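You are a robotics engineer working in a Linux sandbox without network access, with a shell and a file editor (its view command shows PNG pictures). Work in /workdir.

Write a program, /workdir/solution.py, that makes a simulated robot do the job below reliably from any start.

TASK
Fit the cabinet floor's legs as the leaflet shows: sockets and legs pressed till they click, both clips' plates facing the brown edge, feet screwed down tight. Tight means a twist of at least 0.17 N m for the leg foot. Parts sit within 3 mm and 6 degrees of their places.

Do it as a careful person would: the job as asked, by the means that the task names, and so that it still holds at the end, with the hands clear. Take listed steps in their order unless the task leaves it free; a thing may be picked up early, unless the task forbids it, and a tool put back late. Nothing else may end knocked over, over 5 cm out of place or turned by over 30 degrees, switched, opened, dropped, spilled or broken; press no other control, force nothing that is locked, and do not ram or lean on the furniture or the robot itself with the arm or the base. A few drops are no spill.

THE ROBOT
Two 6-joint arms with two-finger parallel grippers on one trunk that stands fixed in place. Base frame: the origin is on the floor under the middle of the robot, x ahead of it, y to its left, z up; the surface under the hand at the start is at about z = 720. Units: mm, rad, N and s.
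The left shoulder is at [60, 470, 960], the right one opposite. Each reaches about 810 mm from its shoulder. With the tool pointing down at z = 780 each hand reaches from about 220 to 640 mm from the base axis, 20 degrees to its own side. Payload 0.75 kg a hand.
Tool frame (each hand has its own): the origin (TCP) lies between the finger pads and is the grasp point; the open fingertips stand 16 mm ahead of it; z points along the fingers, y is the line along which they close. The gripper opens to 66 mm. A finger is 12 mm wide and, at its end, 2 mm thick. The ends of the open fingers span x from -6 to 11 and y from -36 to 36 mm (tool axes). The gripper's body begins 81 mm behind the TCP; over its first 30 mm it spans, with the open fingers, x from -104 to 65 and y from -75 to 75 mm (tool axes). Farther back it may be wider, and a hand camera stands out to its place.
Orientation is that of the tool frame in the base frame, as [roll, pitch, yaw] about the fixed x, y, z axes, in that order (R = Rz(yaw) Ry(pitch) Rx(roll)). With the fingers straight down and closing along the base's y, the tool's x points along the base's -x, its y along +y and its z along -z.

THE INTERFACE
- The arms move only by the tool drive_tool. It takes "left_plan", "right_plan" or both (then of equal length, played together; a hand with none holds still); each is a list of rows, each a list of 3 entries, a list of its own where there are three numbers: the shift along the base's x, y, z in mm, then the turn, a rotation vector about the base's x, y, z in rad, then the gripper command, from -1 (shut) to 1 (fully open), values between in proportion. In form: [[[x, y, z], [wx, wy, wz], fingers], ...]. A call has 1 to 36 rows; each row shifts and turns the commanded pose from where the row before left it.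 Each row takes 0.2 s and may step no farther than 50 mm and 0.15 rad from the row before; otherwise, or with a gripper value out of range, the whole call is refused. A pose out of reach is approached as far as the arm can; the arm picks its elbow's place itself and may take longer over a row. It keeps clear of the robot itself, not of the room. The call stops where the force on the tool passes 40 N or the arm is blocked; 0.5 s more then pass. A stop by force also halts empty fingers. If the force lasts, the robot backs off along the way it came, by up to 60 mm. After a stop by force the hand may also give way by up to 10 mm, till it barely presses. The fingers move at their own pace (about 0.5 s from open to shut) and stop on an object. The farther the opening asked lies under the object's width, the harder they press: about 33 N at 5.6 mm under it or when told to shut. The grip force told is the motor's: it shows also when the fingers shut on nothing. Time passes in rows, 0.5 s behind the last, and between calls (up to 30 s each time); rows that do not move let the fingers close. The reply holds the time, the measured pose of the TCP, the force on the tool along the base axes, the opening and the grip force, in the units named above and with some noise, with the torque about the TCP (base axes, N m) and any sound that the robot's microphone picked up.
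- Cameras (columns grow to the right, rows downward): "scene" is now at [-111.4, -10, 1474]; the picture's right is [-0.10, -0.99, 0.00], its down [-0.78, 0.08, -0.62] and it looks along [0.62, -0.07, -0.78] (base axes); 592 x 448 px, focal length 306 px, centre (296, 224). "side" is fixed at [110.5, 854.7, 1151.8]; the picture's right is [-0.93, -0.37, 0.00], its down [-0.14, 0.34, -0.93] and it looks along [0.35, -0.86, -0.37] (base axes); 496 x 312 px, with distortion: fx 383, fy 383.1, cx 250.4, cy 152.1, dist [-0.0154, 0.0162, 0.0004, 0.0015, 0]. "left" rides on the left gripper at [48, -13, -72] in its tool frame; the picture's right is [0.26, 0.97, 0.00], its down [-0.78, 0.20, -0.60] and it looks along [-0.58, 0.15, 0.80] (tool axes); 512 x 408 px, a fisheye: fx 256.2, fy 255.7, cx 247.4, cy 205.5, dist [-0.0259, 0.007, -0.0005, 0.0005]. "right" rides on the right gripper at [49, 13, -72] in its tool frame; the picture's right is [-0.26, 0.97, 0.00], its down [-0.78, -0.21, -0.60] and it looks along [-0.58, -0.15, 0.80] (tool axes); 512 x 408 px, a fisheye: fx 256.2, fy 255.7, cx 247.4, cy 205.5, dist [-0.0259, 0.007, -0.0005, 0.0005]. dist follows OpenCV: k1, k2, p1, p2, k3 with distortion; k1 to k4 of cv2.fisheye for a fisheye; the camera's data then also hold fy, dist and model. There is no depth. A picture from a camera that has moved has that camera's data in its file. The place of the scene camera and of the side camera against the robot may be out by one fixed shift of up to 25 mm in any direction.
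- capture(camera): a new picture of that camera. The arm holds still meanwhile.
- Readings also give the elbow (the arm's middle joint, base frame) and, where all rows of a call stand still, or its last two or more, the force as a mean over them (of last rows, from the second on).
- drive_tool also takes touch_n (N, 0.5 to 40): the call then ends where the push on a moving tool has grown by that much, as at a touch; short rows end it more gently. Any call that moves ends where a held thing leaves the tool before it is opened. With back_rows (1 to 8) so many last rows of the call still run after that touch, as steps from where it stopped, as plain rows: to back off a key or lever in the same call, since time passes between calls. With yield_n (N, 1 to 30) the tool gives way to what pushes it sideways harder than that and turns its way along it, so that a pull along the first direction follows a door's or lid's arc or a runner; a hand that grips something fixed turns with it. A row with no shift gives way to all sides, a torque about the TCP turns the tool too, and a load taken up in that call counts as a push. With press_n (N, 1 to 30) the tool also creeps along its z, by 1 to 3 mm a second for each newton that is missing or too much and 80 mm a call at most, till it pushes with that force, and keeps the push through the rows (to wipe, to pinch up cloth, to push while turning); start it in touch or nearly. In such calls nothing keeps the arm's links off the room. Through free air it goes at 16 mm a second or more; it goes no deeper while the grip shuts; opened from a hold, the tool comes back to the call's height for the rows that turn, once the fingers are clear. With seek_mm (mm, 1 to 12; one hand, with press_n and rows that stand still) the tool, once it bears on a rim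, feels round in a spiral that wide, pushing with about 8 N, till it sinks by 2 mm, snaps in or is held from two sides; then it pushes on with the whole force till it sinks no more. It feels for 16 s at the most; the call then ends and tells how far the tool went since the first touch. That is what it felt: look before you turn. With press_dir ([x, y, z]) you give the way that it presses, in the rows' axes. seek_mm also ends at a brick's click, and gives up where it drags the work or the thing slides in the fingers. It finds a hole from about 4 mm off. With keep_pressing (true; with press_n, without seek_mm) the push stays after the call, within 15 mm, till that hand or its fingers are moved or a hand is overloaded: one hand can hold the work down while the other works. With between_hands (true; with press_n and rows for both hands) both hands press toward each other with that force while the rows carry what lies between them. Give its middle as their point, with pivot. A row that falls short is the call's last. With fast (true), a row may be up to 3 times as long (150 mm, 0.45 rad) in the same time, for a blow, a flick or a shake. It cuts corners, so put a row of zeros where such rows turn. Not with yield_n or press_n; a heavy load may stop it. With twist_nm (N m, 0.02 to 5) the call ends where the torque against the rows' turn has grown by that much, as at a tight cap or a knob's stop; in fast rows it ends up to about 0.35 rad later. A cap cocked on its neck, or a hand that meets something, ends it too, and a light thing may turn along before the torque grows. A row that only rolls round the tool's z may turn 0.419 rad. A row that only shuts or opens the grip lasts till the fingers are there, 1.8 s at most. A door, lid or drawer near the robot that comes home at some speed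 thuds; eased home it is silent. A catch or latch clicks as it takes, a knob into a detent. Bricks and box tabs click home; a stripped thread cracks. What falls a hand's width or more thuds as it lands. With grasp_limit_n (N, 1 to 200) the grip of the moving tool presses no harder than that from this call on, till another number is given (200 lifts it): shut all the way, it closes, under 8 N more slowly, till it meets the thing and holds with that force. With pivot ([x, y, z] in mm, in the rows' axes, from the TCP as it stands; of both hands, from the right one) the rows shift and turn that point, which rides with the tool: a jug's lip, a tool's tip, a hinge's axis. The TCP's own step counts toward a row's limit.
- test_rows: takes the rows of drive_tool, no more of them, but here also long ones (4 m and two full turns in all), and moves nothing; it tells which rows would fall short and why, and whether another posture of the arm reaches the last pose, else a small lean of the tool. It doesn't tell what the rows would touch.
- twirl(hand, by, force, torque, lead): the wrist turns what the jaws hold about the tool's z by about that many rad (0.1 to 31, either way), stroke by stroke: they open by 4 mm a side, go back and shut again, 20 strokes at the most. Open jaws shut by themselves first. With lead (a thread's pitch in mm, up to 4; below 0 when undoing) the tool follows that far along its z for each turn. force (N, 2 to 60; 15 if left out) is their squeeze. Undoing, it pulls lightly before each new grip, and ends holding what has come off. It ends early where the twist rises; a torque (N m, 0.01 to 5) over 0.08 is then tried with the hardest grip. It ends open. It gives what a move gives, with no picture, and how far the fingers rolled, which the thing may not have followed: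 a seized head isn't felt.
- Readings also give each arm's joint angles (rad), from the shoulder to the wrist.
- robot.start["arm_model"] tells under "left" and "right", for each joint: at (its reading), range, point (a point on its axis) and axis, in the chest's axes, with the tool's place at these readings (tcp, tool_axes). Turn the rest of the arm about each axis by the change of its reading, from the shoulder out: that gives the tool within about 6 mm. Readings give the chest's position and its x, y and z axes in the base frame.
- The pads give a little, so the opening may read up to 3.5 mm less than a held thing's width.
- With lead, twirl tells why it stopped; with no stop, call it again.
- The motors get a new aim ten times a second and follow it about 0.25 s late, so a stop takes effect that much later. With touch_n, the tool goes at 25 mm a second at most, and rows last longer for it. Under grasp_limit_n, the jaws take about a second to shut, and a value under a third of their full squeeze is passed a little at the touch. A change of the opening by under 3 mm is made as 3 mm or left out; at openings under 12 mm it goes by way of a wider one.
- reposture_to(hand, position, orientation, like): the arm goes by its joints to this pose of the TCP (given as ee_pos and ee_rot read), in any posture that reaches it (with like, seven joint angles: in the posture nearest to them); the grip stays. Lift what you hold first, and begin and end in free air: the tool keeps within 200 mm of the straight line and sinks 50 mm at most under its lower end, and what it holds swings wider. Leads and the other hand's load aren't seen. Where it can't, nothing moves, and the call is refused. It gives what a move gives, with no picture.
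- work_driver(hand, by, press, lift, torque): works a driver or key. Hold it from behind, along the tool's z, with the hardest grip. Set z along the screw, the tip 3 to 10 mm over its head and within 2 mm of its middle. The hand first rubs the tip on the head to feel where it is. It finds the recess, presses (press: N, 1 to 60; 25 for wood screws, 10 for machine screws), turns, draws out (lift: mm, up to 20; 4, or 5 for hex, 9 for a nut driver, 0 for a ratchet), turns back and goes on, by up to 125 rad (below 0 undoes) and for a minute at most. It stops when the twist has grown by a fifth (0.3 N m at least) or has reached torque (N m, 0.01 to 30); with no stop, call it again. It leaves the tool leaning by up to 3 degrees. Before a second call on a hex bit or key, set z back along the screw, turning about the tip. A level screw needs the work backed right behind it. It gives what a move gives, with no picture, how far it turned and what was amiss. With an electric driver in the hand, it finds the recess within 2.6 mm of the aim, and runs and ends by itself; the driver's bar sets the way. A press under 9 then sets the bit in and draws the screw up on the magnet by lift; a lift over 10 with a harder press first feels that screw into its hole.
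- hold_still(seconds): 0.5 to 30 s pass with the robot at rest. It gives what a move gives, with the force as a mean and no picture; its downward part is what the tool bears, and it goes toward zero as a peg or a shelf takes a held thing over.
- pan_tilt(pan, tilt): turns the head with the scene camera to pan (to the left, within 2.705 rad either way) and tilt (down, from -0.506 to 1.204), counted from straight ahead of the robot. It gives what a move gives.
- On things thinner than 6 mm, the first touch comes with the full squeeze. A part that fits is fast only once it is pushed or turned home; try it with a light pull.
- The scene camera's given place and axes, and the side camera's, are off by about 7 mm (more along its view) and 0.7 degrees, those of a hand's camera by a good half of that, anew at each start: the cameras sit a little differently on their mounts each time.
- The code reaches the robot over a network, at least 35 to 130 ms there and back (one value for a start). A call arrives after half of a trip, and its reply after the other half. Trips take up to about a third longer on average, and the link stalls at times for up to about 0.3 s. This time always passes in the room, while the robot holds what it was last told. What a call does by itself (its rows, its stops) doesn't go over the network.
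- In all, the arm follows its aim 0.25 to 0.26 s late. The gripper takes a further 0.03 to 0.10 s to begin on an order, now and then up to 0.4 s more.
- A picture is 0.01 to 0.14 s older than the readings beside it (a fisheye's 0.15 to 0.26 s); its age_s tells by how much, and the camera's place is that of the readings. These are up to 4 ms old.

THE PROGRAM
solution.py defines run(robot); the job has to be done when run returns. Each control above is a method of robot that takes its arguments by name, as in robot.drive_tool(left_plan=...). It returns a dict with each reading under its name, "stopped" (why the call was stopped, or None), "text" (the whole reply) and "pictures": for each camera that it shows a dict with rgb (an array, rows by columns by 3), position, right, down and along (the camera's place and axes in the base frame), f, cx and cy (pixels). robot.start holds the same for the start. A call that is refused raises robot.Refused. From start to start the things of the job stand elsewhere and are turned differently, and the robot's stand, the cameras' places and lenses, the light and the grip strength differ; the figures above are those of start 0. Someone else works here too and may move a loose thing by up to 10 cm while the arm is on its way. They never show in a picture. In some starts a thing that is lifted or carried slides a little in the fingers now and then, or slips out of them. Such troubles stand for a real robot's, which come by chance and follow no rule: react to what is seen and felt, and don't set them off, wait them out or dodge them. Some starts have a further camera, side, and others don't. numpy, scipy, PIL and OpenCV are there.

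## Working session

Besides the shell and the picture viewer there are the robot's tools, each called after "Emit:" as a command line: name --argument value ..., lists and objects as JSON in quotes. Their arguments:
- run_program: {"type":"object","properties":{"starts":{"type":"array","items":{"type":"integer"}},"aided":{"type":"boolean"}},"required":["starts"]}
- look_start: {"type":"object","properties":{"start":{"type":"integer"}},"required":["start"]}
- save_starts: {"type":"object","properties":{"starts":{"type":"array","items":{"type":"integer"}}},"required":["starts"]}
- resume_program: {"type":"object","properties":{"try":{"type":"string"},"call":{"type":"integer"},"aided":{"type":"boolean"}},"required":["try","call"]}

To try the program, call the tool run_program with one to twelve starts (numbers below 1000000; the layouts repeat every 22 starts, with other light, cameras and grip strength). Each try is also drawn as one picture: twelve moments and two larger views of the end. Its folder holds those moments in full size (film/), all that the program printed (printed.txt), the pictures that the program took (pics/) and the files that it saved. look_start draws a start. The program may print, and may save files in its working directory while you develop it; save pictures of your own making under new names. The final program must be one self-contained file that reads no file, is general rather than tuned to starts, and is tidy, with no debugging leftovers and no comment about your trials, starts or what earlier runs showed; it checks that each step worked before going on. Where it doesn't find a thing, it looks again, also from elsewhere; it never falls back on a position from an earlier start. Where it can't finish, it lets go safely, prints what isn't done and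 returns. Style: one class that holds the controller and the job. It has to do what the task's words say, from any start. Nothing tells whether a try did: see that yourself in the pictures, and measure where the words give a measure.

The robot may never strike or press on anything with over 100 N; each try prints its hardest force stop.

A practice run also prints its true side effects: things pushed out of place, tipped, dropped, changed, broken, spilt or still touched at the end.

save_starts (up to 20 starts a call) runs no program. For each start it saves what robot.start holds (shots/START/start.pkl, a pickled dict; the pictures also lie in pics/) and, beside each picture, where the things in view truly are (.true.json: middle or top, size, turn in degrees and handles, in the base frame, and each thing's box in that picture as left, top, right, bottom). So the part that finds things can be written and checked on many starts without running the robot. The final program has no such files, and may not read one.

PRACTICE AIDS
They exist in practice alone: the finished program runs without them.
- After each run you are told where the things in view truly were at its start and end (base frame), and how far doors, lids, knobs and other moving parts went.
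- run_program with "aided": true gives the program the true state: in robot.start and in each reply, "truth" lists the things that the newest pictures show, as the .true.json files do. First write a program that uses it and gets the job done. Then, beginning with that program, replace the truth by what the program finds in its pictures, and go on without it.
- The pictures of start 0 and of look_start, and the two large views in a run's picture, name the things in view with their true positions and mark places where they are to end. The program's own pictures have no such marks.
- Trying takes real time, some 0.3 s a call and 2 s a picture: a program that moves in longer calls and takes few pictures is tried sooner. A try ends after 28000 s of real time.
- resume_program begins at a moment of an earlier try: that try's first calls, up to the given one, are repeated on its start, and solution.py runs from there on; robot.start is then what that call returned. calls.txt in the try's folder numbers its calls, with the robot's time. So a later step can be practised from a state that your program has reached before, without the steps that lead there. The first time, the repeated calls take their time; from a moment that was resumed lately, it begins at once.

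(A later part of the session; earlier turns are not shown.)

```bash
cd /workdir; ls -la . src dev runs; wc -l src/*.py dev/*.py
```

```text
.:
total 96
drwxr-xr-x 10 agent agent  4096 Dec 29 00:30 .
drwxr-xr-x 22 root  root   4096 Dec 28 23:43 ..
drwxr-xr-x  2 agent agent  4096 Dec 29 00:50 __pycache__
drwxr-xr-x  2 agent agent  4096 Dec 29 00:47 dev
drwxr-xr-x  2 agent agent  4096 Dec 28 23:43 pics
drwxr-xr-x 19 agent agent  4096 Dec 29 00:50 runs
drwxr-xr-x 22 agent agent  4096 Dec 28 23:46 shots
-rw-r--r--  1 agent agent 52115 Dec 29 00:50 solution.py
drwxr-xr-x  2 agent agent  4096 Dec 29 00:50 src
drwxr-xr-x  3 agent agent  4096 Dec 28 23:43 start0
drwxr-xr-x  2 agent agent  4096 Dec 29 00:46 tmp

dev:
total 140
drwxr-xr-x  2 agent agent 4096 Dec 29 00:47 .
drwxr-xr-x 10 agent agent 4096 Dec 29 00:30 ..
-rw-r--r--  1 agent agent 1362 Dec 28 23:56 cal1.py
-rw-r--r--  1 agent agent 1467 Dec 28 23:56 cal2.py
-rw-r--r--  1 agent agent  433 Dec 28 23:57 cal3.py
-rw-r--r--  1 agent agent 2582 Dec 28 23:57 cal4.py
-rw-r--r--  1 agent agent 1157 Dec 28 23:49 e1.py
-rw-r--r--  1 agent agent 1494 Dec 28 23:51 e2.py
-rw-r--r--  1 agent agent 1629 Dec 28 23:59 e3.py
-rw-r--r--  1 agent agent 2106 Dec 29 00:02 e4.py
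-rw-r--r--  1 agent agent 2792 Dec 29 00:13 e5.py
-rw-r--r--  1 agent agent  974 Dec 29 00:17 e6.py
-rw-r--r--  1 agent agent 1500 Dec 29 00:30 e7.py
-rw-r--r--  1 agent agent 1411 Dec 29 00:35 e8.py
-rw-r--r--  1 agent agent  502 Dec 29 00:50 e9.py
-rw-r--r--  1 agent agent 2685 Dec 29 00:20 fing.py
-rw-r--r--  1 agent agent 1270 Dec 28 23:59 fr1.py
-rw-r--r--  1 agent agent  788 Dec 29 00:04 fr2.py
-rw-r--r--  1 agent agent 1253 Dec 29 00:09 fr3.py
-rw-r--r--  1 agent agent 3068 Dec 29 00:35 geo.py
-rw-r--r--  1 agent agent  990 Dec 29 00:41 geo2.py
-rw-r--r--  1 agent agent  817 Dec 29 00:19 gshape.py
-rw-r--r--  1 agent agent 2498 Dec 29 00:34 lib.py
-rwxr-xr-x  1 agent agent  264 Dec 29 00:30 mk.sh
-rw-r--r--  1 agent agent  852 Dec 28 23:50 mont.py
-rw-r--r--  1 agent agent 1161 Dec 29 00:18 plot.py
-rw-r--r--  1 agent agent 1853 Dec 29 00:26 t1.py
-rw-r--r--  1 agent agent 2253 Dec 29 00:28 t2.py
-rw-r--r--  1 agent agent 1855 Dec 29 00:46 t3.py
-rw-r--r--  1 agent agent  696 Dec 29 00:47 t4.py
-rw-r--r--  1 agent agent 1045 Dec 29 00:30 wrap.py
-rw-r--r--  1 agent agent 3122 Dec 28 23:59 xbase.py
-rw-r--r--  1 agent agent 5273 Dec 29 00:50 xtra.py
-rw-r--r--  1 agent agent 3934 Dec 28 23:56 xvis.py

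runs:
total 76
drwxr-xr-x 19 agent agent 4096 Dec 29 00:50 .
drwxr-xr-x 10 agent agent 4096 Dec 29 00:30 ..
drwxr-xr-x  4 agent agent 4096 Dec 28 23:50 002_start0
drwxr-xr-x  4 agent agent 4096 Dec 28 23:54 003_start0
drwxr-xr-x  4 agent agent 4096 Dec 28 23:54 003_start2
drwxr-xr-x  4 agent agent 4096 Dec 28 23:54 003_start4
drwxr-xr-x  4 agent agent 4096 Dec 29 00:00 004_start0
drwxr-xr-x  4 agent agent 4096 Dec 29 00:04 005_start0
drwxr-xr-x  4 agent agent 4096 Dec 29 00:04 005_start4
drwxr-xr-x  4 agent agent 4096 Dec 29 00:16 006_start0
drwxr-xr-x  4 agent agent 4096 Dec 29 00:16 006_start2
drwxr-xr-x  4 agent agent 4096 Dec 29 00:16 006_start4
drwxr-xr-x  4 agent agent 4096 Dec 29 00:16 006_start8
drwxr-xr-x  4 agent agent 4096 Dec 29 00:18 007_start0
drwxr-xr-x  4 agent agent 4096 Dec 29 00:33 008_start0
drwxr-xr-x  4 agent agent 4096 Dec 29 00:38 009_start0
drwxr-xr-x  4 agent agent 4096 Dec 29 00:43 010_start0
drwxr-xr-x  4 agent agent 4096 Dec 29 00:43 011_start0
drwxr-xr-x  4 agent agent 4096 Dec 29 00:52 012_start0

src:
total 52
drwxr-xr-x  2 agent agent  4096 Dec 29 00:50 .
drwxr-xr-x 10 agent agent  4096 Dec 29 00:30 ..
-rw-r--r--  1 agent agent  5171 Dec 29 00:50 a_geom.py
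-rw-r--r--  1 agent agent 15425 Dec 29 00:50 b_vision.py
-rw-r--r--  1 agent agent  3986 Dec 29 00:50 c_parts.py
-rw-r--r--  1 agent agent 14016 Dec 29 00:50 d_control.py
  153 src/a_geom.py
  296 src/b_vision.py
   69 src/c_parts.py
  254 src/d_control.py
   25 dev/cal1.py
   27 dev/cal2.py
    8 dev/cal3.py
   45 dev/cal4.py
   25 dev/e1.py
   25 dev/e2.py
   30 dev/e3.py
   30 dev/e4.py
   48 dev/e5.py
   18 dev/e6.py
   21 dev/e7.py
   21 dev/e8.py
   10 dev/e9.py
   42 dev/fing.py
   18 dev/fr1.py
   12 dev/fr2.py
   16 dev/fr3.py
   39 dev/geo.py
   11 dev/geo2.py
   11 dev/gshape.py
   45 dev/lib.py
   17 dev/mont.py
   18 dev/plot.py
   29 dev/t1.py
   34 dev/t2.py
   26 dev/t3.py
   10 dev/t4.py
   23 dev/wrap.py
   65 dev/xbase.py
   77 dev/xtra.py
   75 dev/xvis.py
 1673 total
```

```bash
cd /workdir; cat src/a_geom.py src/b_vision.py
```

```text
"""Fits a cabinet floor's legs: four sockets, four legs, two toe-kick clips and four feet.

Poses are 4 x 4 matrices in the base frame, lengths are in mm. A part's own frame has its z along
the part's axis, pointing up when the part is fitted.
"""
from types import SimpleNamespace as Record

import cv2
import numpy as np
from scipy.optimize import least_squares
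from scipy.spatial.transform import Rotation

X, Y, Z = np.eye(3)
DEG = np.pi / 180


# ---------------------------------------------------------------- geometry

def unit(v):
    v = np.asarray(v, float)
    return v / (np.linalg.norm(v, axis=-1, keepdims=True) + 1e-12)


def norm(v):
    return np.linalg.norm(v, axis=-1)


def wrap(angle, period=2 * np.pi):
    return (angle + period / 2) % period - period / 2


def turn(vector):
    return cv2.Rodrigues(np.array(vector, float))[0]


def rotvec(matrix):
    return Rotation.from_matrix(matrix[:3, :3]).as_rotvec()


def angle_between(a, b):
    return np.arccos(np.clip(unit(a) @ unit(b), -1, 1))


def swing(a, b):
    """The least rotation that takes direction a to direction b."""
    return turn(unit(np.cross(a, b) + 1e-9 * X) * angle_between(a, b))


def pose(position=(0, 0, 0), axes=np.eye(3)):
    T = np.eye(4)
    T[:3, :3], T[:3, 3] = axes, position
    return T


def inverse(T):
    return pose(-T[:3, 3] @ T[:3, :3], T[:3, :3].T)


def apply(T, points):
    return np.asarray(points, float) @ T[:3, :3].T + T[:3, 3]


def shifted(T, by):
    return pose(by) @ T


def spun(angle):
    return pose(axes=turn(angle * Z))


def nudged(T, step):
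    """T shifted by step[:3] and turned about its own origin by step[3:], in the outer axes."""
    return pose(T[:3, 3] + step[:3], turn(step[3:]) @ T[:3, :3])


def difference(A, B):
    """The step that nudges B to A."""
    return np.r_[A[:3, 3] - B[:3, 3], rotvec(A[:3, :3] @ B[:3, :3].T)]


def heading_of(v):
    return np.arctan2(v[..., 1], v[..., 0])


def pointing(heading, lean):
    """Tool axes with the fingers leaning from straight down toward a heading, the camera below."""
    return turn(heading * Z) @ turn(-lean * Y) @ np.diag([-1., 1, -1])


# ---------------------------------------------------------------- the arms

UPPER_ARM, FOREARM, HAND = np.array([60., 0, 300]), 300., 199.7
JOINT_LOW = np.array([-3.05, -1.815, 0.035, -3.05, -1.83, -3.05])
JOINT_HIGH = np.array([3.05, 1.22, 3.107, 3.05, 2.2, 3.05])
PLAY = np.array([0.14, 0.68, 0.32, 0.1, 0.2, 0.12]) * DEG
STIFFNESS = np.array([80., 300, 280, 42, 105, 40]) * 1e3
FLANGE = np.array([[0, 0, 1.], [0, 1, 0], [-1, 0, 0]])


def chain(shoulder, q):
    """The tool's pose, and a point on each joint's axis with its direction."""
    waist = turn(q[0] * Z)
    upper = waist @ turn(q[1] * Y)
    fore = upper @ turn((q[2] - np.pi / 2) * Y)
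    rolled = fore @ turn(q[3] * X)
    hand = rolled @ turn(q[4] * Y) @ turn(q[5] * X)
    elbow = shoulder + upper @ UPPER_ARM
    wrist = elbow + fore[:, 0] * FOREARM
    points = np.array([shoulder, shoulder, elbow, wrist, wrist, wrist])
    axes = np.array([Z, upper[:, 1], upper[:, 1], fore[:, 0], rolled[:, 1], hand[:, 0]])
    return pose(wrist + hand[:, 0] * HAND, hand @ FLANGE), points, axes


def forward(shoulder, q):
    return chain(shoulder, q)[0]


def wrist_span(shoulder, T):
    return T[..., :3, 3] - HAND * T[..., :3, 2] - shoulder


def solve(shoulder, T):
    """Joint angles, elbow up and wrist bent down, for a tool pose or an array of them."""
    wrist, upper = wrist_span(shoulder, T), norm(UPPER_ARM)
    span = np.clip(norm(wrist), 50, upper + FOREARM - 1e-6)
    crank = np.arctan2(UPPER_ARM[0], UPPER_ARM[2])
    at_shoulder = np.arccos((upper ** 2 + span ** 2 - FOREARM ** 2) / (2 * upper * span))
    at_elbow = np.arccos((upper ** 2 + FOREARM ** 2 - span ** 2) / (2 * upper * FOREARM))
    q0 = heading_of(wrist)
    q1 = np.arctan2(norm(wrist[..., :2]), wrist[..., 2]) - at_shoulder - crank
    q2 = np.pi - at_elbow + crank
    along = np.stack([np.cos(q0) * np.sin(q1 + q2), np.sin(q0) * np.sin(q1 + q2), np.cos(q1 + q2)], -1)
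    sideways = np.stack([-np.sin(q0), np.cos(q0), 0 * q0], -1)
    M = np.stack([along, sideways, np.cross(along, sideways)], -2) @ T[..., :3, :3] @ FLANGE.T
    return np.stack([q0, q1, q2, np.arctan2(M[..., 1, 0], -M[..., 2, 0]), np.arccos(np.clip(M[..., 0, 0], -1, 1)),
                     np.arctan2(M[..., 0, 1], M[..., 0, 2])], -1)


def droop(shoulder, q):
    """How far the arm's weight bends each joint beyond its command."""
    T, points, _ = chain(shoulder, q)
    outward = np.array([np.cos(q[0]), np.sin(q[0]), 0])
    elbow, wrist, hand = (np.array([points[2], points[3], points[3] + 85 * T[:3, 2]]) - shoulder) @ outward
    about_shoulder = 9.81 * (0.4 * elbow + 0.35 * (elbow + wrist) + 0.8 * hand)
    about_elbow = 9.81 * (0.35 * (wrist - elbow) + 0.8 * (hand - elbow))
    return np.array([0, about_shoulder / 370e3, about_elbow / 420e3, 0, 0, 0])


def bend(shoulder, q, force, at):
    """How far the commands must lead the joints for the tool to exert a force at a point."""
    _, points, axes = chain(shoulder, q)
    return (np.cross(at - points, force) * axes).sum(1) / STIFFNESS


# ---------------------------------------------------------------- shapes

def tube(radius, low, high, bore=0., at=(0, 0), gap=0.):
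    """A round solid along z; gap is half the angle of a slot that opens toward +x."""
    return Record(radius=radius, low=low, high=high, bore=bore, centre=np.array([*at, 0.]), gap=gap)


def block(low, high):
    return Record(radius=0, low=np.array(low, float), high=np.array(high, float))


def first_hit(solids, origin, rays):
    """The distance along each ray to the solids, inf where it misses them."""
    nearest = np.full(len(rays), np.inf)
    rays = np.where(np.abs(rays) < 1e-9, 1e-9, rays)
    for s in solids:
        if not s.radius:
            a, b = (s.low + 0.05 - origin) / rays, (s.high - 0.05 - origin) / rays
            enter, leave = np.minimum(a, b).max(1), np.maximum(a, b).min(1)
        else:
            o, d = (origin - s.centre)[:2], rays[:, :2]
            square = (d * d).sum(1)
            middle = -(d @ o) / square
            miss = o @ o / square - middle ** 2
            half = np.sqrt(np.maximum((s.radius - 0.05) ** 2 / square - miss, 0))
            a, b = (s.low + 0.05 - origin[2]) / rays[:, 2], (s.high - 0.05 - origin[2]) / rays[:, 2]
            enter, leave = np.maximum(middle - half, np.minimum(a, b)), np.minimum(middle + half, np.maximum(a, b))
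            if s.bore:
                half = np.sqrt(np.maximum((s.bore + 0.05) ** 2 / square - miss, 0))
                for _ in range(2):
                    at = o + d * enter[:, None]
                    in_slot = at[:, 0] > np.cos(s.gap) * norm(at)
                    through = (np.abs(enter - middle) < half) | (in_slot & (enter < middle - half))
                    enter = np.where(through, middle + half + 1e-6, np.where(in_slot, np.inf, enter))
                    enter = np.minimum(enter, 1e6)
        nearest = np.where((enter < leave) & (enter > 0), np.minimum(nearest, enter), nearest)
    return nearest


def edge_points(solids, eye, spacing):
    """Points and tangents along all edges of the solids, with the round sides' limbs from the eye."""
    points, tangents = [], []

    def line(a, b):
        n = max(1, round(norm(b - a) / spacing))
        points.append(a + np.outer((np.arange(n) + 0.5) / n, b - a))
        tangents.append(np.tile(unit(b - a), (n, 1)))

    for s in solids:
        if not s.radius:
            for corner in np.ndindex(2, 2, 2):
                start = np.where(corner, s.high, s.low)
                for axis in np.flatnonzero(np.array(corner) == 0):
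                    line(start, np.where(np.arange(3) == axis, s.high, start))
            continue
        for radius in filter(None, (s.radius, s.bore)):
            n = max(10, round(2 * (np.pi - s.gap) * radius / spacing))
            a = s.gap + (np.arange(n) + 0.5) / n * 2 * (np.pi - s.gap)
            for z in (s.low, s.high):
                points.append(s.centre + np.c_[radius * np.cos(a), radius * np.sin(a), np.full(n, z)])
                tangents.append(np.c_[-np.sin(a), np.cos(a), np.zeros(n)])
            offset = (eye - s.centre)[:2]
            angles = [s.gap, -s.gap] if s.gap else []
            if norm(offset) > radius and (radius == s.radius or s.gap):
                limbs = wrap(heading_of(offset) + np.array([1, -1]) * np.arccos(radius / norm(offset)))
                angles += list(limbs[np.abs(limbs) > s.gap])
            for a in angles:
                foot = s.centre + radius * np.array([np.cos(a), np.sin(a), 0])
                line(foot + s.low * Z, foot + s.high * Z)
    return np.concatenate(points), np.concatenate(tangents)


def outline(shape, eye):
    """The edges seen from the eye: points, directions across them, and tints.

    Where an edge bounds the shape, the direction points away from it and the tint is the mix of colours
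    that rises that way. Inner edges have no tint.
    """
    points, tangents = edge_points(shape.solids, eye, shape.spacing)
    rays = unit(points - eye)
    seen = first_hit(shape.solids, eye, rays) > norm(points - eye) - 0.8
    points, across = points[seen], unit(np.cross(tangents[seen], rays[seen]))
    plus, minus = (np.isinf(first_hit(shape.solids, eye, unit(points + 0.5 * s * across - eye))) for s in (1, -1))
    across[minus] *= -1
    return points, across, np.outer(plus != minus, shape.tint)


# ---------------------------------------------------------------- pictures

def make_view(picture):
    axes = Rotation.from_matrix(np.column_stack([picture[k] for k in ('right', 'down', 'along')])).as_matrix()
    rgb = cv2.GaussianBlur(np.asarray(picture['rgb'], np.float32), (0, 0), 0.6)
    view = Record(rgb=rgb, T=pose(picture['position'], axes), fisheye=picture.get('model') == 'fisheye',
                  focal=np.array([picture['f'], picture.get('fy', picture['f'])]),
                  centre=np.array([picture['cx'], picture['cy']]), dist=picture.get('dist', [0, 0, 0, 0]),
                  clear=np.zeros(rgb.shape[:2], np.uint8))
    view.clear[3:-3, 3:-3] = 1
    if view.fisheye:
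        rows, columns = np.indices(view.clear.shape)
        view.clear[np.hypot(columns - view.centre[0], rows - view.centre[1]) > 1.03 * view.focal[0]] = 0
    return view


def lens_gain(view, angle):
    return 1 + sum(k * angle ** (2 * i + 2) for i, k in enumerate(view.dist[:4]))


def project(view, points):
    local = (points - view.T[:3, 3]) @ view.T[:3, :3]
    off_axis = norm(local[..., :2]) + 1e-9
    if view.fisheye:
        angle = np.minimum(np.arctan2(off_axis, local[..., 2]), 1.5)
        radius = angle * lens_gain(view, angle)
    else:
        radius = off_axis / np.maximum(local[..., 2], 1e-3)
    return local[..., :2] * (radius / off_axis)[..., None] * view.focal + view.centre


def rays_through(view, pixels):
    plane = (np.asarray(pixels, float) - view.centre) / view.focal
    radius = norm(plane) + 1e-9
    angle = radius if view.fisheye else np.arctan(radius)
    for _ in range(5 * view.fisheye):
        angle = radius / lens_gain(view, angle)
    local = np.concatenate([plane * (np.sin(angle) / radius)[..., None], np.cos(angle)[..., None]], -1)
    return local @ view.T[:3, :3].T


def on_level(view, pixels, z):
    rays = rays_through(view, pixels)
    return view.T[:3, 3] + rays * ((z - view.T[2, 3]) / np.minimum(rays[..., 2], -1e-3))[..., None]


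def sample(image, pixels, method=cv2.INTER_LINEAR):
    grid = np.asarray(pixels, np.float32)
    if not grid.size:
        return np.zeros(grid.shape[:-1] + image.shape[2:], image.dtype)
    values = cv2.remap(image, grid.reshape(len(grid), -1, 2), None, method)
    return values.reshape(grid.shape[:-1] + image.shape[2:])


def is_clear(view, pixels):
    return sample(view.clear, pixels, cv2.INTER_NEAREST) > 0


def find_edges(view, points, across, tints, reach):
    """Searches across each expected edge. Returns what the pose fit needs of those in plain view."""
    pixels = project(view, points)
    slopes = np.stack([(project(view, points + 0.1 * axis) - pixels) * 10 for axis in np.eye(3)], -1)
    along = np.einsum('nij,nj->ni', slopes, np.cross(across, unit(points - view.T[:3, 3])))
    normals = unit(along[:, ::-1] * [1, -1])
    normals *= np.sign(np.einsum('ni,nij,nj->n', normals, slopes, across))[:, None]
    shown = is_clear(view, pixels + 2 * normals) & is_clear(view, pixels - 2 * normals)
    points, pixels, slopes, normals, tints = (a[shown] for a in (points, pixels, slopes, normals, tints))
    bounding = tints.any(1)
    steps = np.arange(-reach - 1.5, reach + 1.6, 0.5)
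    places = pixels[:, None] + steps[:, None] * normals[:, None]
    profile = sample(view.rgb, places)
    change = profile[:, 4:] - profile[:, :-4]
    rise = np.where(bounding[:, None], np.einsum('nsc,nc->ns', change, tints), np.abs(change.mean(2)))
    before, here, after, steps = rise[:, :-2], rise[:, 1:-1], rise[:, 2:], steps[3:-3]
    strength = np.maximum(here - 2, 0) / (np.abs(here) + np.where(bounding, 18, 8)[:, None])
    strength *= (here >= before) & (here > after) & is_clear(view, places[:, 3:-3])
    best = np.arange(len(points)), (strength * np.exp(-0.7 * (steps / reach) ** 2)).argmax(1)
    curve = np.minimum(before[best] - 2 * here[best] + after[best], -1e-3)
    offsets = steps[best[1]] + 0.25 * np.clip((before[best] - after[best]) / curve, -1, 1)
    return Record(points=points, pixels=pixels, normals=normals, offsets=offsets, strength=strength[best],
                  bounding=bounding, slopes=np.einsum('ni,nij->nj', normals, slopes))


def fit_pose(views, shape, start, spread, reaches=(8, 5, 3, 2, 2), expected=None):
    """Refines a shape's pose by its edges in the views.

    spread says how far the pose may lie from the expected one: six deviations, or a covariance.
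    The result holds the pose, its information matrix and the share of the edges that was found.
    """
    expected = start if expected is None else expected
    prior = np.diag(np.asarray(spread, float) ** -2) if np.ndim(spread) == 1 else np.linalg.inv(spread)
    T = start
    for reach in reaches:
        found = []
        for view in views:
            points, across, tints = shape.outline(shape, apply(inverse(T), view.T[:3, 3]))
            found.append(find_edges(view, apply(T, points), across @ T[:3, :3].T, tints, reach))
        e = Record(**{key: np.concatenate([vars(f)[key] for f in found]) for key in vars(found[0])})
        jacobian = np.c_[e.slopes, np.cross(e.points - T[:3, 3], e.slopes)]
        trust = np.where(e.bounding, 1, 0.4)
        step, drift = np.zeros(6), difference(T, expected)
        for scale in np.linspace(reach, max(0.25 * reach, 0.5), 5):
            misfit = e.offsets - jacobian @ step
            weights = trust * e.strength / (1 + (misfit / scale) ** 2) ** 2 / max(scale, 0.7) ** 2
            information = jacobian.T @ (jacobian * weights[:, None])
            step = np.linalg.solve(information + prior, jacobian.T @ (weights * e.offsets) - prior @ drift)
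        T = nudged(T, step)
    agrees = np.minimum(2 * e.strength, 1) * np.exp(-0.5 * (e.offsets - jacobian @ step) ** 2)
    return Record(T=T, information=information, edges=e, agrees=agrees, count=len(agrees),
                  score=(trust * agrees).sum() / (trust.sum() + 3))


# ---------------------------------------------------------------- the floor and the fingers

FLOOR_HALF, FLOOR_THICKNESS, BROWN_EDGE = np.array([112.25, 190.]), 18., 9.5
HOLES = np.array([[x, y, 0] for x in (-68.35, 67.95) for y in (139.65, -139.65)])
PEG_OFFSET, HOLE_RADIUS = 16., 4.8
WHITE_TINT = (0.4, 0, -1.2)


def floor_outline(shape, eye):
    """The edges of the floor's white face, its holes and the parts fitted to it; the brown edge is toward -x."""
    points, tangents = edge_points([block([*-FLOOR_HALF, 0], [*FLOOR_HALF, 1e-3])], eye, 5)
    keep = (points[:, 2] == 0) & (tangents[:, 2] < 0.5)
    points, tangents = points[keep], tangents[keep]
    outward = np.abs(tangents[:, [1, 0, 2]]) * np.sign(points)
    white_side_shows = (((eye - points) * outward).sum(1) > 0) & (outward[:, 0] >= 0)
    points[white_side_shows, 2] = -FLOOR_THICKNESS
    a = np.arange(14) * np.pi / 7
    ring = np.c_[np.cos(a), np.sin(a), 0 * a]
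    holes = [hole + side * PEG_OFFSET * Y + HOLE_RADIUS * ring for hole in HOLES for side in (1, -1)]
    points, outward = np.concatenate([points] + holes), np.concatenate([outward] + [-ring] * len(holes))
    across = unit(np.cross(np.cross(outward, Z), points - eye))
    across *= np.sign((across * outward).sum(1) + 1e-9)[:, None]
    pieces = [(points, across, np.tile(WHITE_TINT, (len(points), 1)))]
    for kind, T in shape.fitted:
        points, across, tints = outline(kind, apply(inverse(T), eye))
        keep = tints.any(1) & (apply(T, points)[:, 2] > -0.5)
        keep[::2] &= norm(T[:3, 3] - eye) < 170
        pieces.append((apply(T, points[keep]), across[keep] @ T[:3, :3].T, tints[keep]))
    points, across, tints = (np.concatenate(a) for a in zip(*pieces))
    seen = np.ones(len(points), bool)
    for kind, T in shape.fitted:
        seen &= first_hit(kind.solids, apply(inverse(T), eye), unit(points - eye) @ T[:3, :3]) > norm(points - eye) - 1
    return points[seen], across[seen], tints[seen]


def floor_shape(fitted=()):
    return Record(outline=floor_outline, fitted=fitted)


def finger_outline(shape, eye):
    """The straight edges of both fingertips, in the tool's frame."""
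    points, across = [], []
    for side in (1, -1):
        y, mirror = shape.opening / 2, np.array([1, side, 1])
        for a, b, outward, n in (((-0.9, y, 15.5), (8.9, y, 15.5), Z, 5),
                                 ((-0.9, y, 15.5), (-17.3, y + 4.6, -29.5), -X - Y, 16),
                                 ((8.9, y + 2.1, 15.5), (15.9, y + 17.3, -19.5), X + Y, 16)):
            a, b = a * mirror, b * mirror
            line = a + np.outer(np.linspace(0.12, 0.88, n), b - a)
            normal = unit(np.cross(b - a, line - eye))
            points.append(line)
            across.append(normal * np.sign(normal @ (outward * mirror))[:, None])
    points = np.concatenate(points)
    return points, np.concatenate(across), np.tile((0.5, 0.5, 0), (len(points), 1))


def finger_hulls(opening, side):
    """Convex pieces that hide what one finger hides from the hand's camera, in the tool's frame."""
    tip = [(-1.4, -0.3, 16), (9.4, -0.3, 16), (9.4, 2.5, 16), (-1.4, 2.5, 16)]
    waist = [(-14.5, 3.3, -20), (16.4, -0.3, -20), (16.4, 18, -20)]
    root = [(-36, 9, -80), (22, -0.3, -80), (22, 30, -80)]
    boss = [(x, y, z) for y in (8, 33) for x, z in ((12, -23), (21, -30), (24, -40), (24, -80))]
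    return [(np.array(piece) + opening / 2 * Y) * [1, side, 1] for piece in (tip + waist, waist + root, boss)]


def hide(view, corners):
    """Marks the picture of a convex body as not to be used."""
    between = corners[:, None, None] + np.linspace(0, 0.5, 4)[:, None] * (corners[None] - corners[:, None])[:, :, None]
    hull = cv2.convexHull(np.round(project(view, between.reshape(-1, 3))).astype(np.int32))
    cv2.fillConvexPoly(view.clear, hull, 0)


def whiteness(view):
    """A map that is high on the floor's white face, whatever the camera's colour cast."""
    blueness = np.log((view.rgb[..., 2] + 8) / (view.rgb[..., 0] + 8))
    bright = view.rgb[..., 2] / np.percentile(view.rgb[..., 2][view.clear > 0], 97)
    white = np.median(blueness[(bright > 0.85) & (view.clear > 0)])
    return (np.clip(1.6 - (white - blueness) / 0.13, 0, 1) * np.clip(bright / 0.2 - 1.5, 0, 1)).astype(np.float32)


def search_floor(view, around, extent, angles):
    """The floor's rough pose: where a white rectangle of its size best matches the picture."""
    cell, border = 4., 5
    half = np.round(FLOOR_HALF / cell).astype(int)
    template = np.pad(np.ones(2 * half + 1, np.float32), border, constant_values=-3)
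    cells = half + border + int(extent / cell)
    grid = np.pad(np.moveaxis(np.indices(2 * cells + 1), 0, -1) - cells, ((0, 0), (0, 0), (0, 1))) * cell
    white, best = (2 * whiteness(view) - 1) * view.clear, (-np.inf, None)
    for angle in angles:
        frame = around @ spun(angle)
        match = cv2.matchTemplate(sample(white, project(view, apply(frame, grid))), template, cv2.TM_CCORR)
        at = np.array(np.unravel_index(match.argmax(), match.shape))
        if match.max() > best[0]:
            best = match.max(), frame @ pose(grid[tuple(at + half + border)])
    return best[1]
```

```bash
cd /workdir; cat src/c_parts.py src/d_control.py
```

```text
# ---------------------------------------------------------------- the parts and the bench

def part_kind(name, solids, width, grip_at, tint=(1, 0, 0), **traits):
    """A kind of part. The fingers take it where it is width wide, at the height grip_at on its axis."""
    return Record(name=name, solids=solids, width=width, grip_at=grip_at, tint=tint, outline=outline, spacing=2.5,
                  skin=edge_points(solids, 1e3 * Y, 7)[0], **traits)


SOCKET = part_kind('socket', [tube(28, -7, -3), tube(21, -4, 17, bore=17.5), tube(4.4, -17.3, -6, at=(0, PEG_OFFSET)),
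                              tube(4.4, -17.3, -6, at=(0, -PEG_OFFSET))], 42, 9, seat=7, hover=15)
LEG = part_kind('leg', [tube(15.9, -37.4, 37.4)], 32, 18, tint=(1.6, 0, -0.8), seat=41.5, hover=25)
CLIP = part_kind('clip', [tube(20.6, -7, 7, bore=16.6, gap=45 * DEG), block([-28.1, -19.8, -6.3], [-25.1, 19.8, 6.3]),
                          block([-25.2, -4.9, -6.5], [-18, 4.9, 6.5])], 41, 5.5, tint=(-0.4, 0, 1.2), seat=31, hover=60)
FOOT = part_kind('foot', [tube(25.1, 3.6, 14.8), tube(9.8, -14.9, 5)], 50, 7, seat=76, hover=23)

TABLE_LEVEL, BOARD_LEVEL = -30., -18.
BENCH = ([block([-400, -900, -80], [600, 900, TABLE_LEVEL]), block([-165, -440, -40], [155, 440, BOARD_LEVEL]),
          block([-FLOOR_HALF[0] - BROWN_EDGE, -FLOOR_HALF[1], -30], [*FLOOR_HALF, 0])]
         + [tube(19, -30, 0, at=(x, y)) for x in (80.25, -89.75) for y in (405, -405)]
         + [block([x - 6, y - 22.5, -30], [x + 6, y + 22.5, -6]) for x in (95.5, 64.5, -75, -106) for y in (255, -255)])
LEAFLET = Record(solids=[block([0, -210, -0.2], [297, 210, 0])], outline=outline, tint=WHITE_TINT, spacing=10)

PAD = np.array([3., 0, 7])


def grasp(kind, spin, lean):
    """The tool's pose in a part's frame, with the middle of the pads on the part's axis."""
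    axes = pointing(spin, lean)
    return pose(kind.grip_at * Z - axes @ PAD, axes)


# ---------------------------------------------------------------- clearances

def hand_points(opening):
    """Points on the hand in the tool's frame, and the room that each of them needs."""
    fingers = []
    for depth in (0, 4, 9, 15, 23, 32, 43, 56, 70, 85):
        front = 8.9 + 0.2 * depth if depth < 36 else 25
        thick = 2.1 + 0.44 * depth if depth < 36 else 34
        fingers += [(x, side * (opening / 2 + y), 15.5 - depth) for side in (1, -1) for y in (0, thick)
                    for x in (-0.9 - 0.37 * depth, 3, front)]
    boxes = (((-20, -75, -105), (25, 75, -81), (2, 9, 2)), ((44, -28, -92), (65, 28, -72), (2, 4, 2)),
             ((-108, -22, -143), (-62, 22, -101), (3, 3, 2)), ((-60, -30, -140), (25, 30, -105), (3, 3, 2)),
             ((-35, -35, -235), (35, 35, -165), (2, 2, 2)))
    body = [np.array(low) + np.subtract(high, low) * index / np.subtract(counts, 1)
            for low, high, counts in boxes for index in np.ndindex(*counts)]
    points = np.array(fingers + body)
    return points, np.interp(-points[:, 2], [-15, 10, 70], [0, 2, 8])


def solid_set(bodies):
    """Bodies, each a list of solids with a pose, laid out for distance queries."""
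    rows = [(apply(T, s.centre + (s.low + s.high) / 2 * Z), T[:3, :3], [s.radius, s.radius, (s.high - s.low) / 2], True)
            if s.radius else (apply(T, (s.low + s.high) / 2), T[:3, :3], (s.high - s.low) / 2, False)
            for solids, T in bodies for s in solids]
    return Record(**{key: np.array(column) for key, column in zip(('middle', 'axes', 'half', 'round'), zip(*rows))})


def distances(solids, points):
    """How far each point lies outside the nearest solid."""
    near = norm(solids.middle - points.mean(0)) < norm(solids.half) + 200
    local = np.abs((points - solids.middle[near, None]) @ solids.axes[near])
    is_round = solids.round[near]
    local[is_round, :, 0] = norm(local[is_round, :, :2])
    local[is_round, :, 1] = 0
    beyond = local - solids.half[near, None]
    return (norm(np.maximum(beyond, 0)) + np.minimum(beyond.max(-1), 0)).min(0)


# ---------------------------------------------------------------- the controller and the job

FLOOR_Z = 750.
FULL_OPENING = 66.


class LegFitter:

    def __init__(self, robot):
        self.robot = robot
        self.arms = [self.make_arm('left', 1), self.make_arm('right', -1)]
        self.floor = self.rough_floor = None
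        self.sightings, self.calibration = [], np.zeros(30)
        self.leaflet, self.loose = None, []
        self.places = [Record(kind=kind, local=pose(hole + kind.seat * Z), arm=self.arms[int(hole[1] < 0)], filled=False,
                              hole=index)
                       for kind in (SOCKET, LEG, CLIP, FOOT) for index, hole in reversed(list(enumerate(HOLES)))
                       if kind is not CLIP or hole[0] < 0]
        self.take_in(robot.start)

    def make_arm(self, name, side):
        start = self.robot.start
        shoulder = np.round(np.add(start['arm_model'][name]['point'][1], start['chest position']))
        camera = Rotation.from_matrix([[0.256 * side, -0.776, -0.5765], [0.9667, 0.2055 * side, 0.1527 * side],
                                       [0, -0.5963, 0.8028]]).as_matrix()
        mount = pose([48.8, -13 * side, -72.1], camera)
        return Record(name=name, side=side, shoulder=shoulder, mount=mount, nominal_mount=mount, fingers=None,
                      offsets=np.zeros(6), lead=np.zeros(6), grip=FULL_OPENING, held=None)

    # ------------------------------------------------------------ moving

    def take_in(self, reply):
        for arm in self.arms:
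            axes = Rotation.from_euler('xyz', reply[arm.name + '_ee_rot']).as_matrix()
            arm.q = solve(arm.shoulder, pose(reply[arm.name + '_ee_pos'], axes))
            arm.force = np.array(reply[arm.name + '_ft_force'], float)
            arm.opening = float(reply[arm.name + '_opening'])
        return reply

    def tool(self, arm):
        """Where the tool truly is, as far as the calibration knows."""
        return forward(arm.shoulder, arm.q + arm.offsets)

    def posture(self, arm, T):
        """The joint readings at which the tool has this pose."""
        return solve(arm.shoulder, T) - arm.offsets

    def strain(self, arm, T):
        """How awkward a tool pose is for the arm (for each of an array of them); inf where it must not go."""
        q, span = self.posture(arm, T), norm(wrist_span(arm.shoulder, T))
        slack = np.stack([(594 - span) / 40, (span - 200) / 60, (q[..., 4] - 0.24) / 0.3, (2.3 - np.abs(q[..., 3])) / 0.8,
                          (q - JOINT_LOW - 0.12).min(-1) / 0.3, (JOINT_HIGH - q - 0.12).min(-1) / 0.3])
        return np.where(slack.min(0) < 0, np.inf, (np.maximum(1 - slack, 0) ** 2).sum(0))

    def drive(self, arm, rows, **options):
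        for first in range(0, len(rows), 36):
            reply = self.take_in(self.robot.drive_tool(**{arm.name + '_plan': rows[first:first + 36]}, **options))
            if reply['stopped']:
                break
        return reply

    def follow(self, arm, postures, rest=1, pace=1., **options):
        """Drives through postures, with each joint's command leading it by its play and its droop."""
        start, lead = arm.q, arm.lead
        reached, aim = start, start - droop(arm.shoulder, start) + lead
        rows, grip = [], arm.grip / FULL_OPENING * 2 - 1
        for q in postures:
            moves = np.abs(q - reached) > 0.04 * DEG
            lead, reached = np.where(moves, np.sign(q - reached) * PLAY, lead), np.where(moves, q, reached)
            goal = reached - droop(arm.shoulder, q) + lead
            step = difference(forward(arm.shoulder, goal), forward(arm.shoulder, aim))
            count = int(max(norm(step[:3]) / 34, norm(step[3:]) / 0.11, np.abs(goal - aim).max() / 0.11) / pace) + 1
            poses = [forward(arm.shoulder, a) for a in np.linspace(aim, goal, count + 1)]
            steps = [difference(b, a) for a, b in zip(poses, poses[1:])]
            rows += [[s[:3].tolist(), s[3:].tolist(), grip] for s in steps]
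            aim = goal
        reply = self.drive(arm, rows + [[[0, 0, 0], [0, 0, 0], grip]] * rest, **options)
        went = (np.abs(arm.q - start) > 0.25 * DEG) & (np.sign(arm.q - start) == np.sign(lead))
        arm.lead = np.where(went, lead, np.clip(aim - arm.q + droop(arm.shoulder, arm.q), -PLAY, PLAY))
        return reply

    def line(self, arm, goal, step=10.):
        """Postures along the straight way to a pose."""
        start = self.tool(arm)
        way = difference(goal, start)
        count = int(max(norm(way[:3]), norm(way[3:]) * 200) / step) + 1
        return self.posture(arm, np.array([nudged(start, way * (k + 1) / count) for k in range(count)]))

    def obstacles(self, without=()):
        bodies = [(BENCH, self.floor), (self.leaflet[0], self.floor @ self.leaflet[1])]
        bodies += [(place.kind.solids, self.floor @ place.local) for place in self.places if place.filled]
        return solid_set(bodies + [(part.kind.solids, part.T) for part in self.loose if not any(part is other for other in without)])

    def room(self, obstacles, poses, opening, load=None):
        """The least spare room around the hand, and what it holds, over some tool poses."""
        points, needed = hand_points(opening)
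        if load is not None:
            points = np.r_[points, apply(load.T, load.kind.skin)]
            needed = np.r_[needed, np.zeros(len(load.kind.skin))]
        return min((distances(obstacles, apply(T, points)) - needed).min() for T in poses)

    def travel(self, arm, goal, rest=2):
        """Goes to a pose in the open, lifting the arm at the shoulder no more than the way needs."""
        ends = np.array([arm.q, goal if np.ndim(goal) == 1 else self.posture(arm, goal)])
        obstacles, best = self.obstacles(), (-np.inf, None)

        def tools(postures):
            return [forward(arm.shoulder, q + arm.offsets) for q in postures]

        def room_at(postures):
            return self.room(obstacles, tools(postures), arm.opening, arm.held)

        where = np.array([T[:3, 3] - arm.shoulder for T in tools(ends)])
        wanted = np.array([min(room_at([q]) - 1, 18) for q in ends])
        for rise in (0, 25, 50, 75, 100, 130, 170, 220):
            lifted = ends.copy()
            lifted[:, 1] -= np.maximum(where[:, 2].min() + rise - where[:, 2], 0) / norm(where[:, :2])
            count = int(np.abs(lifted[1] - lifted[0]) @ [500, 500, 400, 150, 200, 100] / 20) + 2
            spare = min(room_at(np.linspace(ends[0], lifted[0], 6)) - wanted[0],
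                        room_at(np.linspace(ends[1], lifted[1], 6)) - wanted[1],
                        room_at(np.linspace(*lifted, count)) - (wanted.min() if count < 5 else 16))
            if spare > best[0]:
                best = spare, lifted
            if spare >= 0:
                break
        way = [q for q, end in zip(best[1], ends) if norm(q - end) > 0.01 for _ in range(2)]
        return self.follow(arm, way + [ends[1]], rest)

    def settle(self, arm, goal, within=0.8, tries=5):
        """Corrects the tool's pose till it is close to the goal. Returns how far off it stays."""
        q = self.posture(arm, goal)
        for attempt in range(tries + 1):
            error = difference(self.tool(arm), goal)
            error = np.hypot(norm(error[:3]), 60 * norm(error[3:]))
            if error < within or attempt == tries:
                return error
            self.follow(arm, [q])

    def set_fingers(self, arm, opening, **options):
        arm.grip = float(np.clip(opening, 0, FULL_OPENING))
        return self.drive(arm, [[[0, 0, 0], [0, 0, 0], arm.grip / FULL_OPENING * 2 - 1]], **options)

    def park(self, arm):
        home = np.array([arm.side * 0.35, -0.55, 1.75, 0, 1.6, 0])
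        return self.follow(arm, [home], rest=0) if self.floor is None else self.travel(arm, home, rest=0)

    # ------------------------------------------------------------ seeing

    def look(self, arm):
        """A picture from the hand's camera, with the fingers masked out."""
        view = make_view(self.robot.capture(camera=arm.name)['pictures'][arm.name])
        view.q, view.tool = arm.q, self.tool(arm)
        view.T = view.tool @ arm.mount
        view.bare = view.clear.copy()
        for side in (1, -1):
            for corners in finger_hulls(arm.opening, side):
                hide(view, apply(view.tool, corners))
        return view

    def find_mount(self, arm, view):
        """Finds how the camera sits on the hand from where it sees the open fingers."""
        shape = Record(outline=finger_outline, opening=arm.opening)
        bare = Record(**{**vars(view), 'clear': view.bare, 'T': arm.mount})
        spread = [6, 6, 6, 0.5 * DEG, 0.5 * DEG, 0.5 * DEG]
        fits = [fit_pose([bare], shape, pose((np.array(at) - 1) * 5.), spread, (12, 8, 5, 3, 2, 2), pose())
                for at in np.ndindex(3, 3, 3)]
        return max(fits, key=lambda fit: fit.score)

    def sight_floor(self, view, rough):
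        """The floor's pose as this picture shows it."""
        shape = floor_shape([(place.kind, place.local) for place in self.places if place.filled])
        if not rough:
            return fit_pose([view], shape, self.floor, [4, 4, 4, DEG, DEG, DEG], (6, 4, 3, 2, 2))
        found = search_floor(view, self.floor, 60, np.arange(-9, 10, 3) * DEG)
        spread = [30, 30, 30, 6 * DEG, 6 * DEG, 6 * DEG]
        fits = [fit_pose([view], shape, start, spread, (reach, reach, 10, 7, 5, 3, 2, 2))
                for start in (found, self.floor) for reach in (10, 20)]
        return max(fits, key=lambda fit: fit.agrees.sum())

    def note_sighting(self, arm, view, fit):
        """Keeps a sight of the floor for the calibration, weighted by how well it fixes each direction."""
        lever = np.eye(6)
        lever[:3, 3:] = np.cross(fit.T[:3, 3] - view.T[:3, 3], np.eye(3))
        unmodelled = lever @ np.diag([0.7] * 3 + [0.15 * DEG] * 3) ** 2 @ lever.T
        covariance = np.linalg.inv(fit.information + np.diag([1e-3] * 3 + [50] * 3)) + unmodelled
        self.sightings.append(Record(arm=arm, q=view.q, seen=inverse(view.T) @ fit.T,
                                     weight=np.linalg.inv(np.linalg.cholesky(covariance))))

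    def adjust(self):
        """Fits the floor's pose, the joints' offsets and the cameras' mounts to all sightings."""
        spread = np.r_[15, 15, 1.5, 1e-6, 1e-6, 3 * DEG, ([2 * DEG] * 6 + [5] * 3 + [0.4 * DEG] * 3) * 2]

        def misfits(x):
            values = (x * spread).reshape(5, 6)
            self.floor, errors = nudged(self.rough_floor, values[0]), [x]
            for arm, offsets, mount in zip(self.arms, values[1::2], values[2::2]):
                arm.offsets, arm.mount = offsets, nudged(arm.nominal_mount, mount)
                if arm.fingers is not None:
                    errors.append(difference(arm.mount @ arm.fingers, pose()) / ([0.3] * 3 + [0.6 * DEG] * 3))
            for s in self.sightings:
                floor = forward(s.arm.shoulder, s.q + s.arm.offsets) @ s.arm.mount @ s.seen
                errors.append(s.weight @ difference(floor, self.floor))
            return np.concatenate(errors)

        self.calibration = least_squares(misfits, self.calibration, loss='soft_l1', f_scale=2., xtol=1e-4).x
        return misfits(self.calibration)

    def find_floor(self):
        """Finds the floor roughly with the scene camera, turning the head if need be."""
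        level = pose([480, 0, FLOOR_Z])
        for pan, tilt in ((0, 0.95), (0.3, 0.8), (-0.3, 0.8)):
            self.robot.pan_tilt(pan=pan, tilt=tilt)
            view = make_view(self.robot.capture(camera='scene')['pictures']['scene'])
            found = search_floor(view, level, 200, np.arange(-24, 25, 3) * DEG)
            fit = fit_pose([view], floor_shape(), found, [20, 20, 20, 0.7 * DEG, 0.7 * DEG, 3 * DEG], (6, 4, 3, 2, 2))
            if fit.score > 0.35:
                self.rough_floor = self.floor = pose([*fit.T[:2, 3], FLOOR_Z]) @ spun(heading_of(fit.T[:, 0]))
                self.find_leaflet(view, fit.T)
                return True
        return False

    def find_leaflet(self, view, floor):
        """Notes where the leaflet leans behind the floor; unless it is seen, a wider space is kept clear."""
        starts = [pose([172, y, -25], turn(-60 * DEG * Y)) for y in range(-80, 81, 16)]
        best = max((fit_pose([view], LEAFLET, floor @ start, [6, 12, 3, DEG, DEG, DEG], (5, 3, 2)) for start in starts),
                   key=lambda fit: fit.score)
        seen = best.score > 0.45
        half = 216 if seen else 280
        self.leaflet = ([block([-8, -half, -60], [305, half, 6])], inverse(floor) @ best.T if seen else starts[5])

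    def calibrate(self, arm):
        """Looks at the floor from several postures to learn how the arm's readings are off."""
        good = 0
        for x, y, z, heading, lean in ((-50, 110, 110, -20, 0), (-60, 90, 70, 25, 25), (-70, 130, 60, -80, 35),
                                       (0, 140, 60, -20, 35), (-60, 150, 50, 70, 10), (-50, 100, 50, -110, 15),
                                       (10, 170, 90, -45, 25), (-90, 170, 45, 20, 45), (-80, 150, 130, -30, 0),
                                       (-100, 130, 80, 0, 15), (-70, 180, 80, -60, 10)):
            goal = self.floor @ pose([x, y * arm.side, z], pointing(heading * arm.side * DEG, lean * DEG))
            if np.isinf(self.strain(arm, goal)) or good >= 7:
                continue
            self.travel(arm, goal)
            view = self.look(arm)
            if arm.fingers is None:
                fingers = self.find_mount(arm, view)
                if fingers.score > 0.6:
                    arm.fingers = inverse(arm.mount) @ fingers.T
            fit = self.sight_floor(view, rough=good < 3)
            if fit.score > 0.5 and fit.count > 80:
                good += 1
                self.note_sighting(arm, view, fit)
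                self.adjust()
        return good >= 4 and arm.fingers is not None
```

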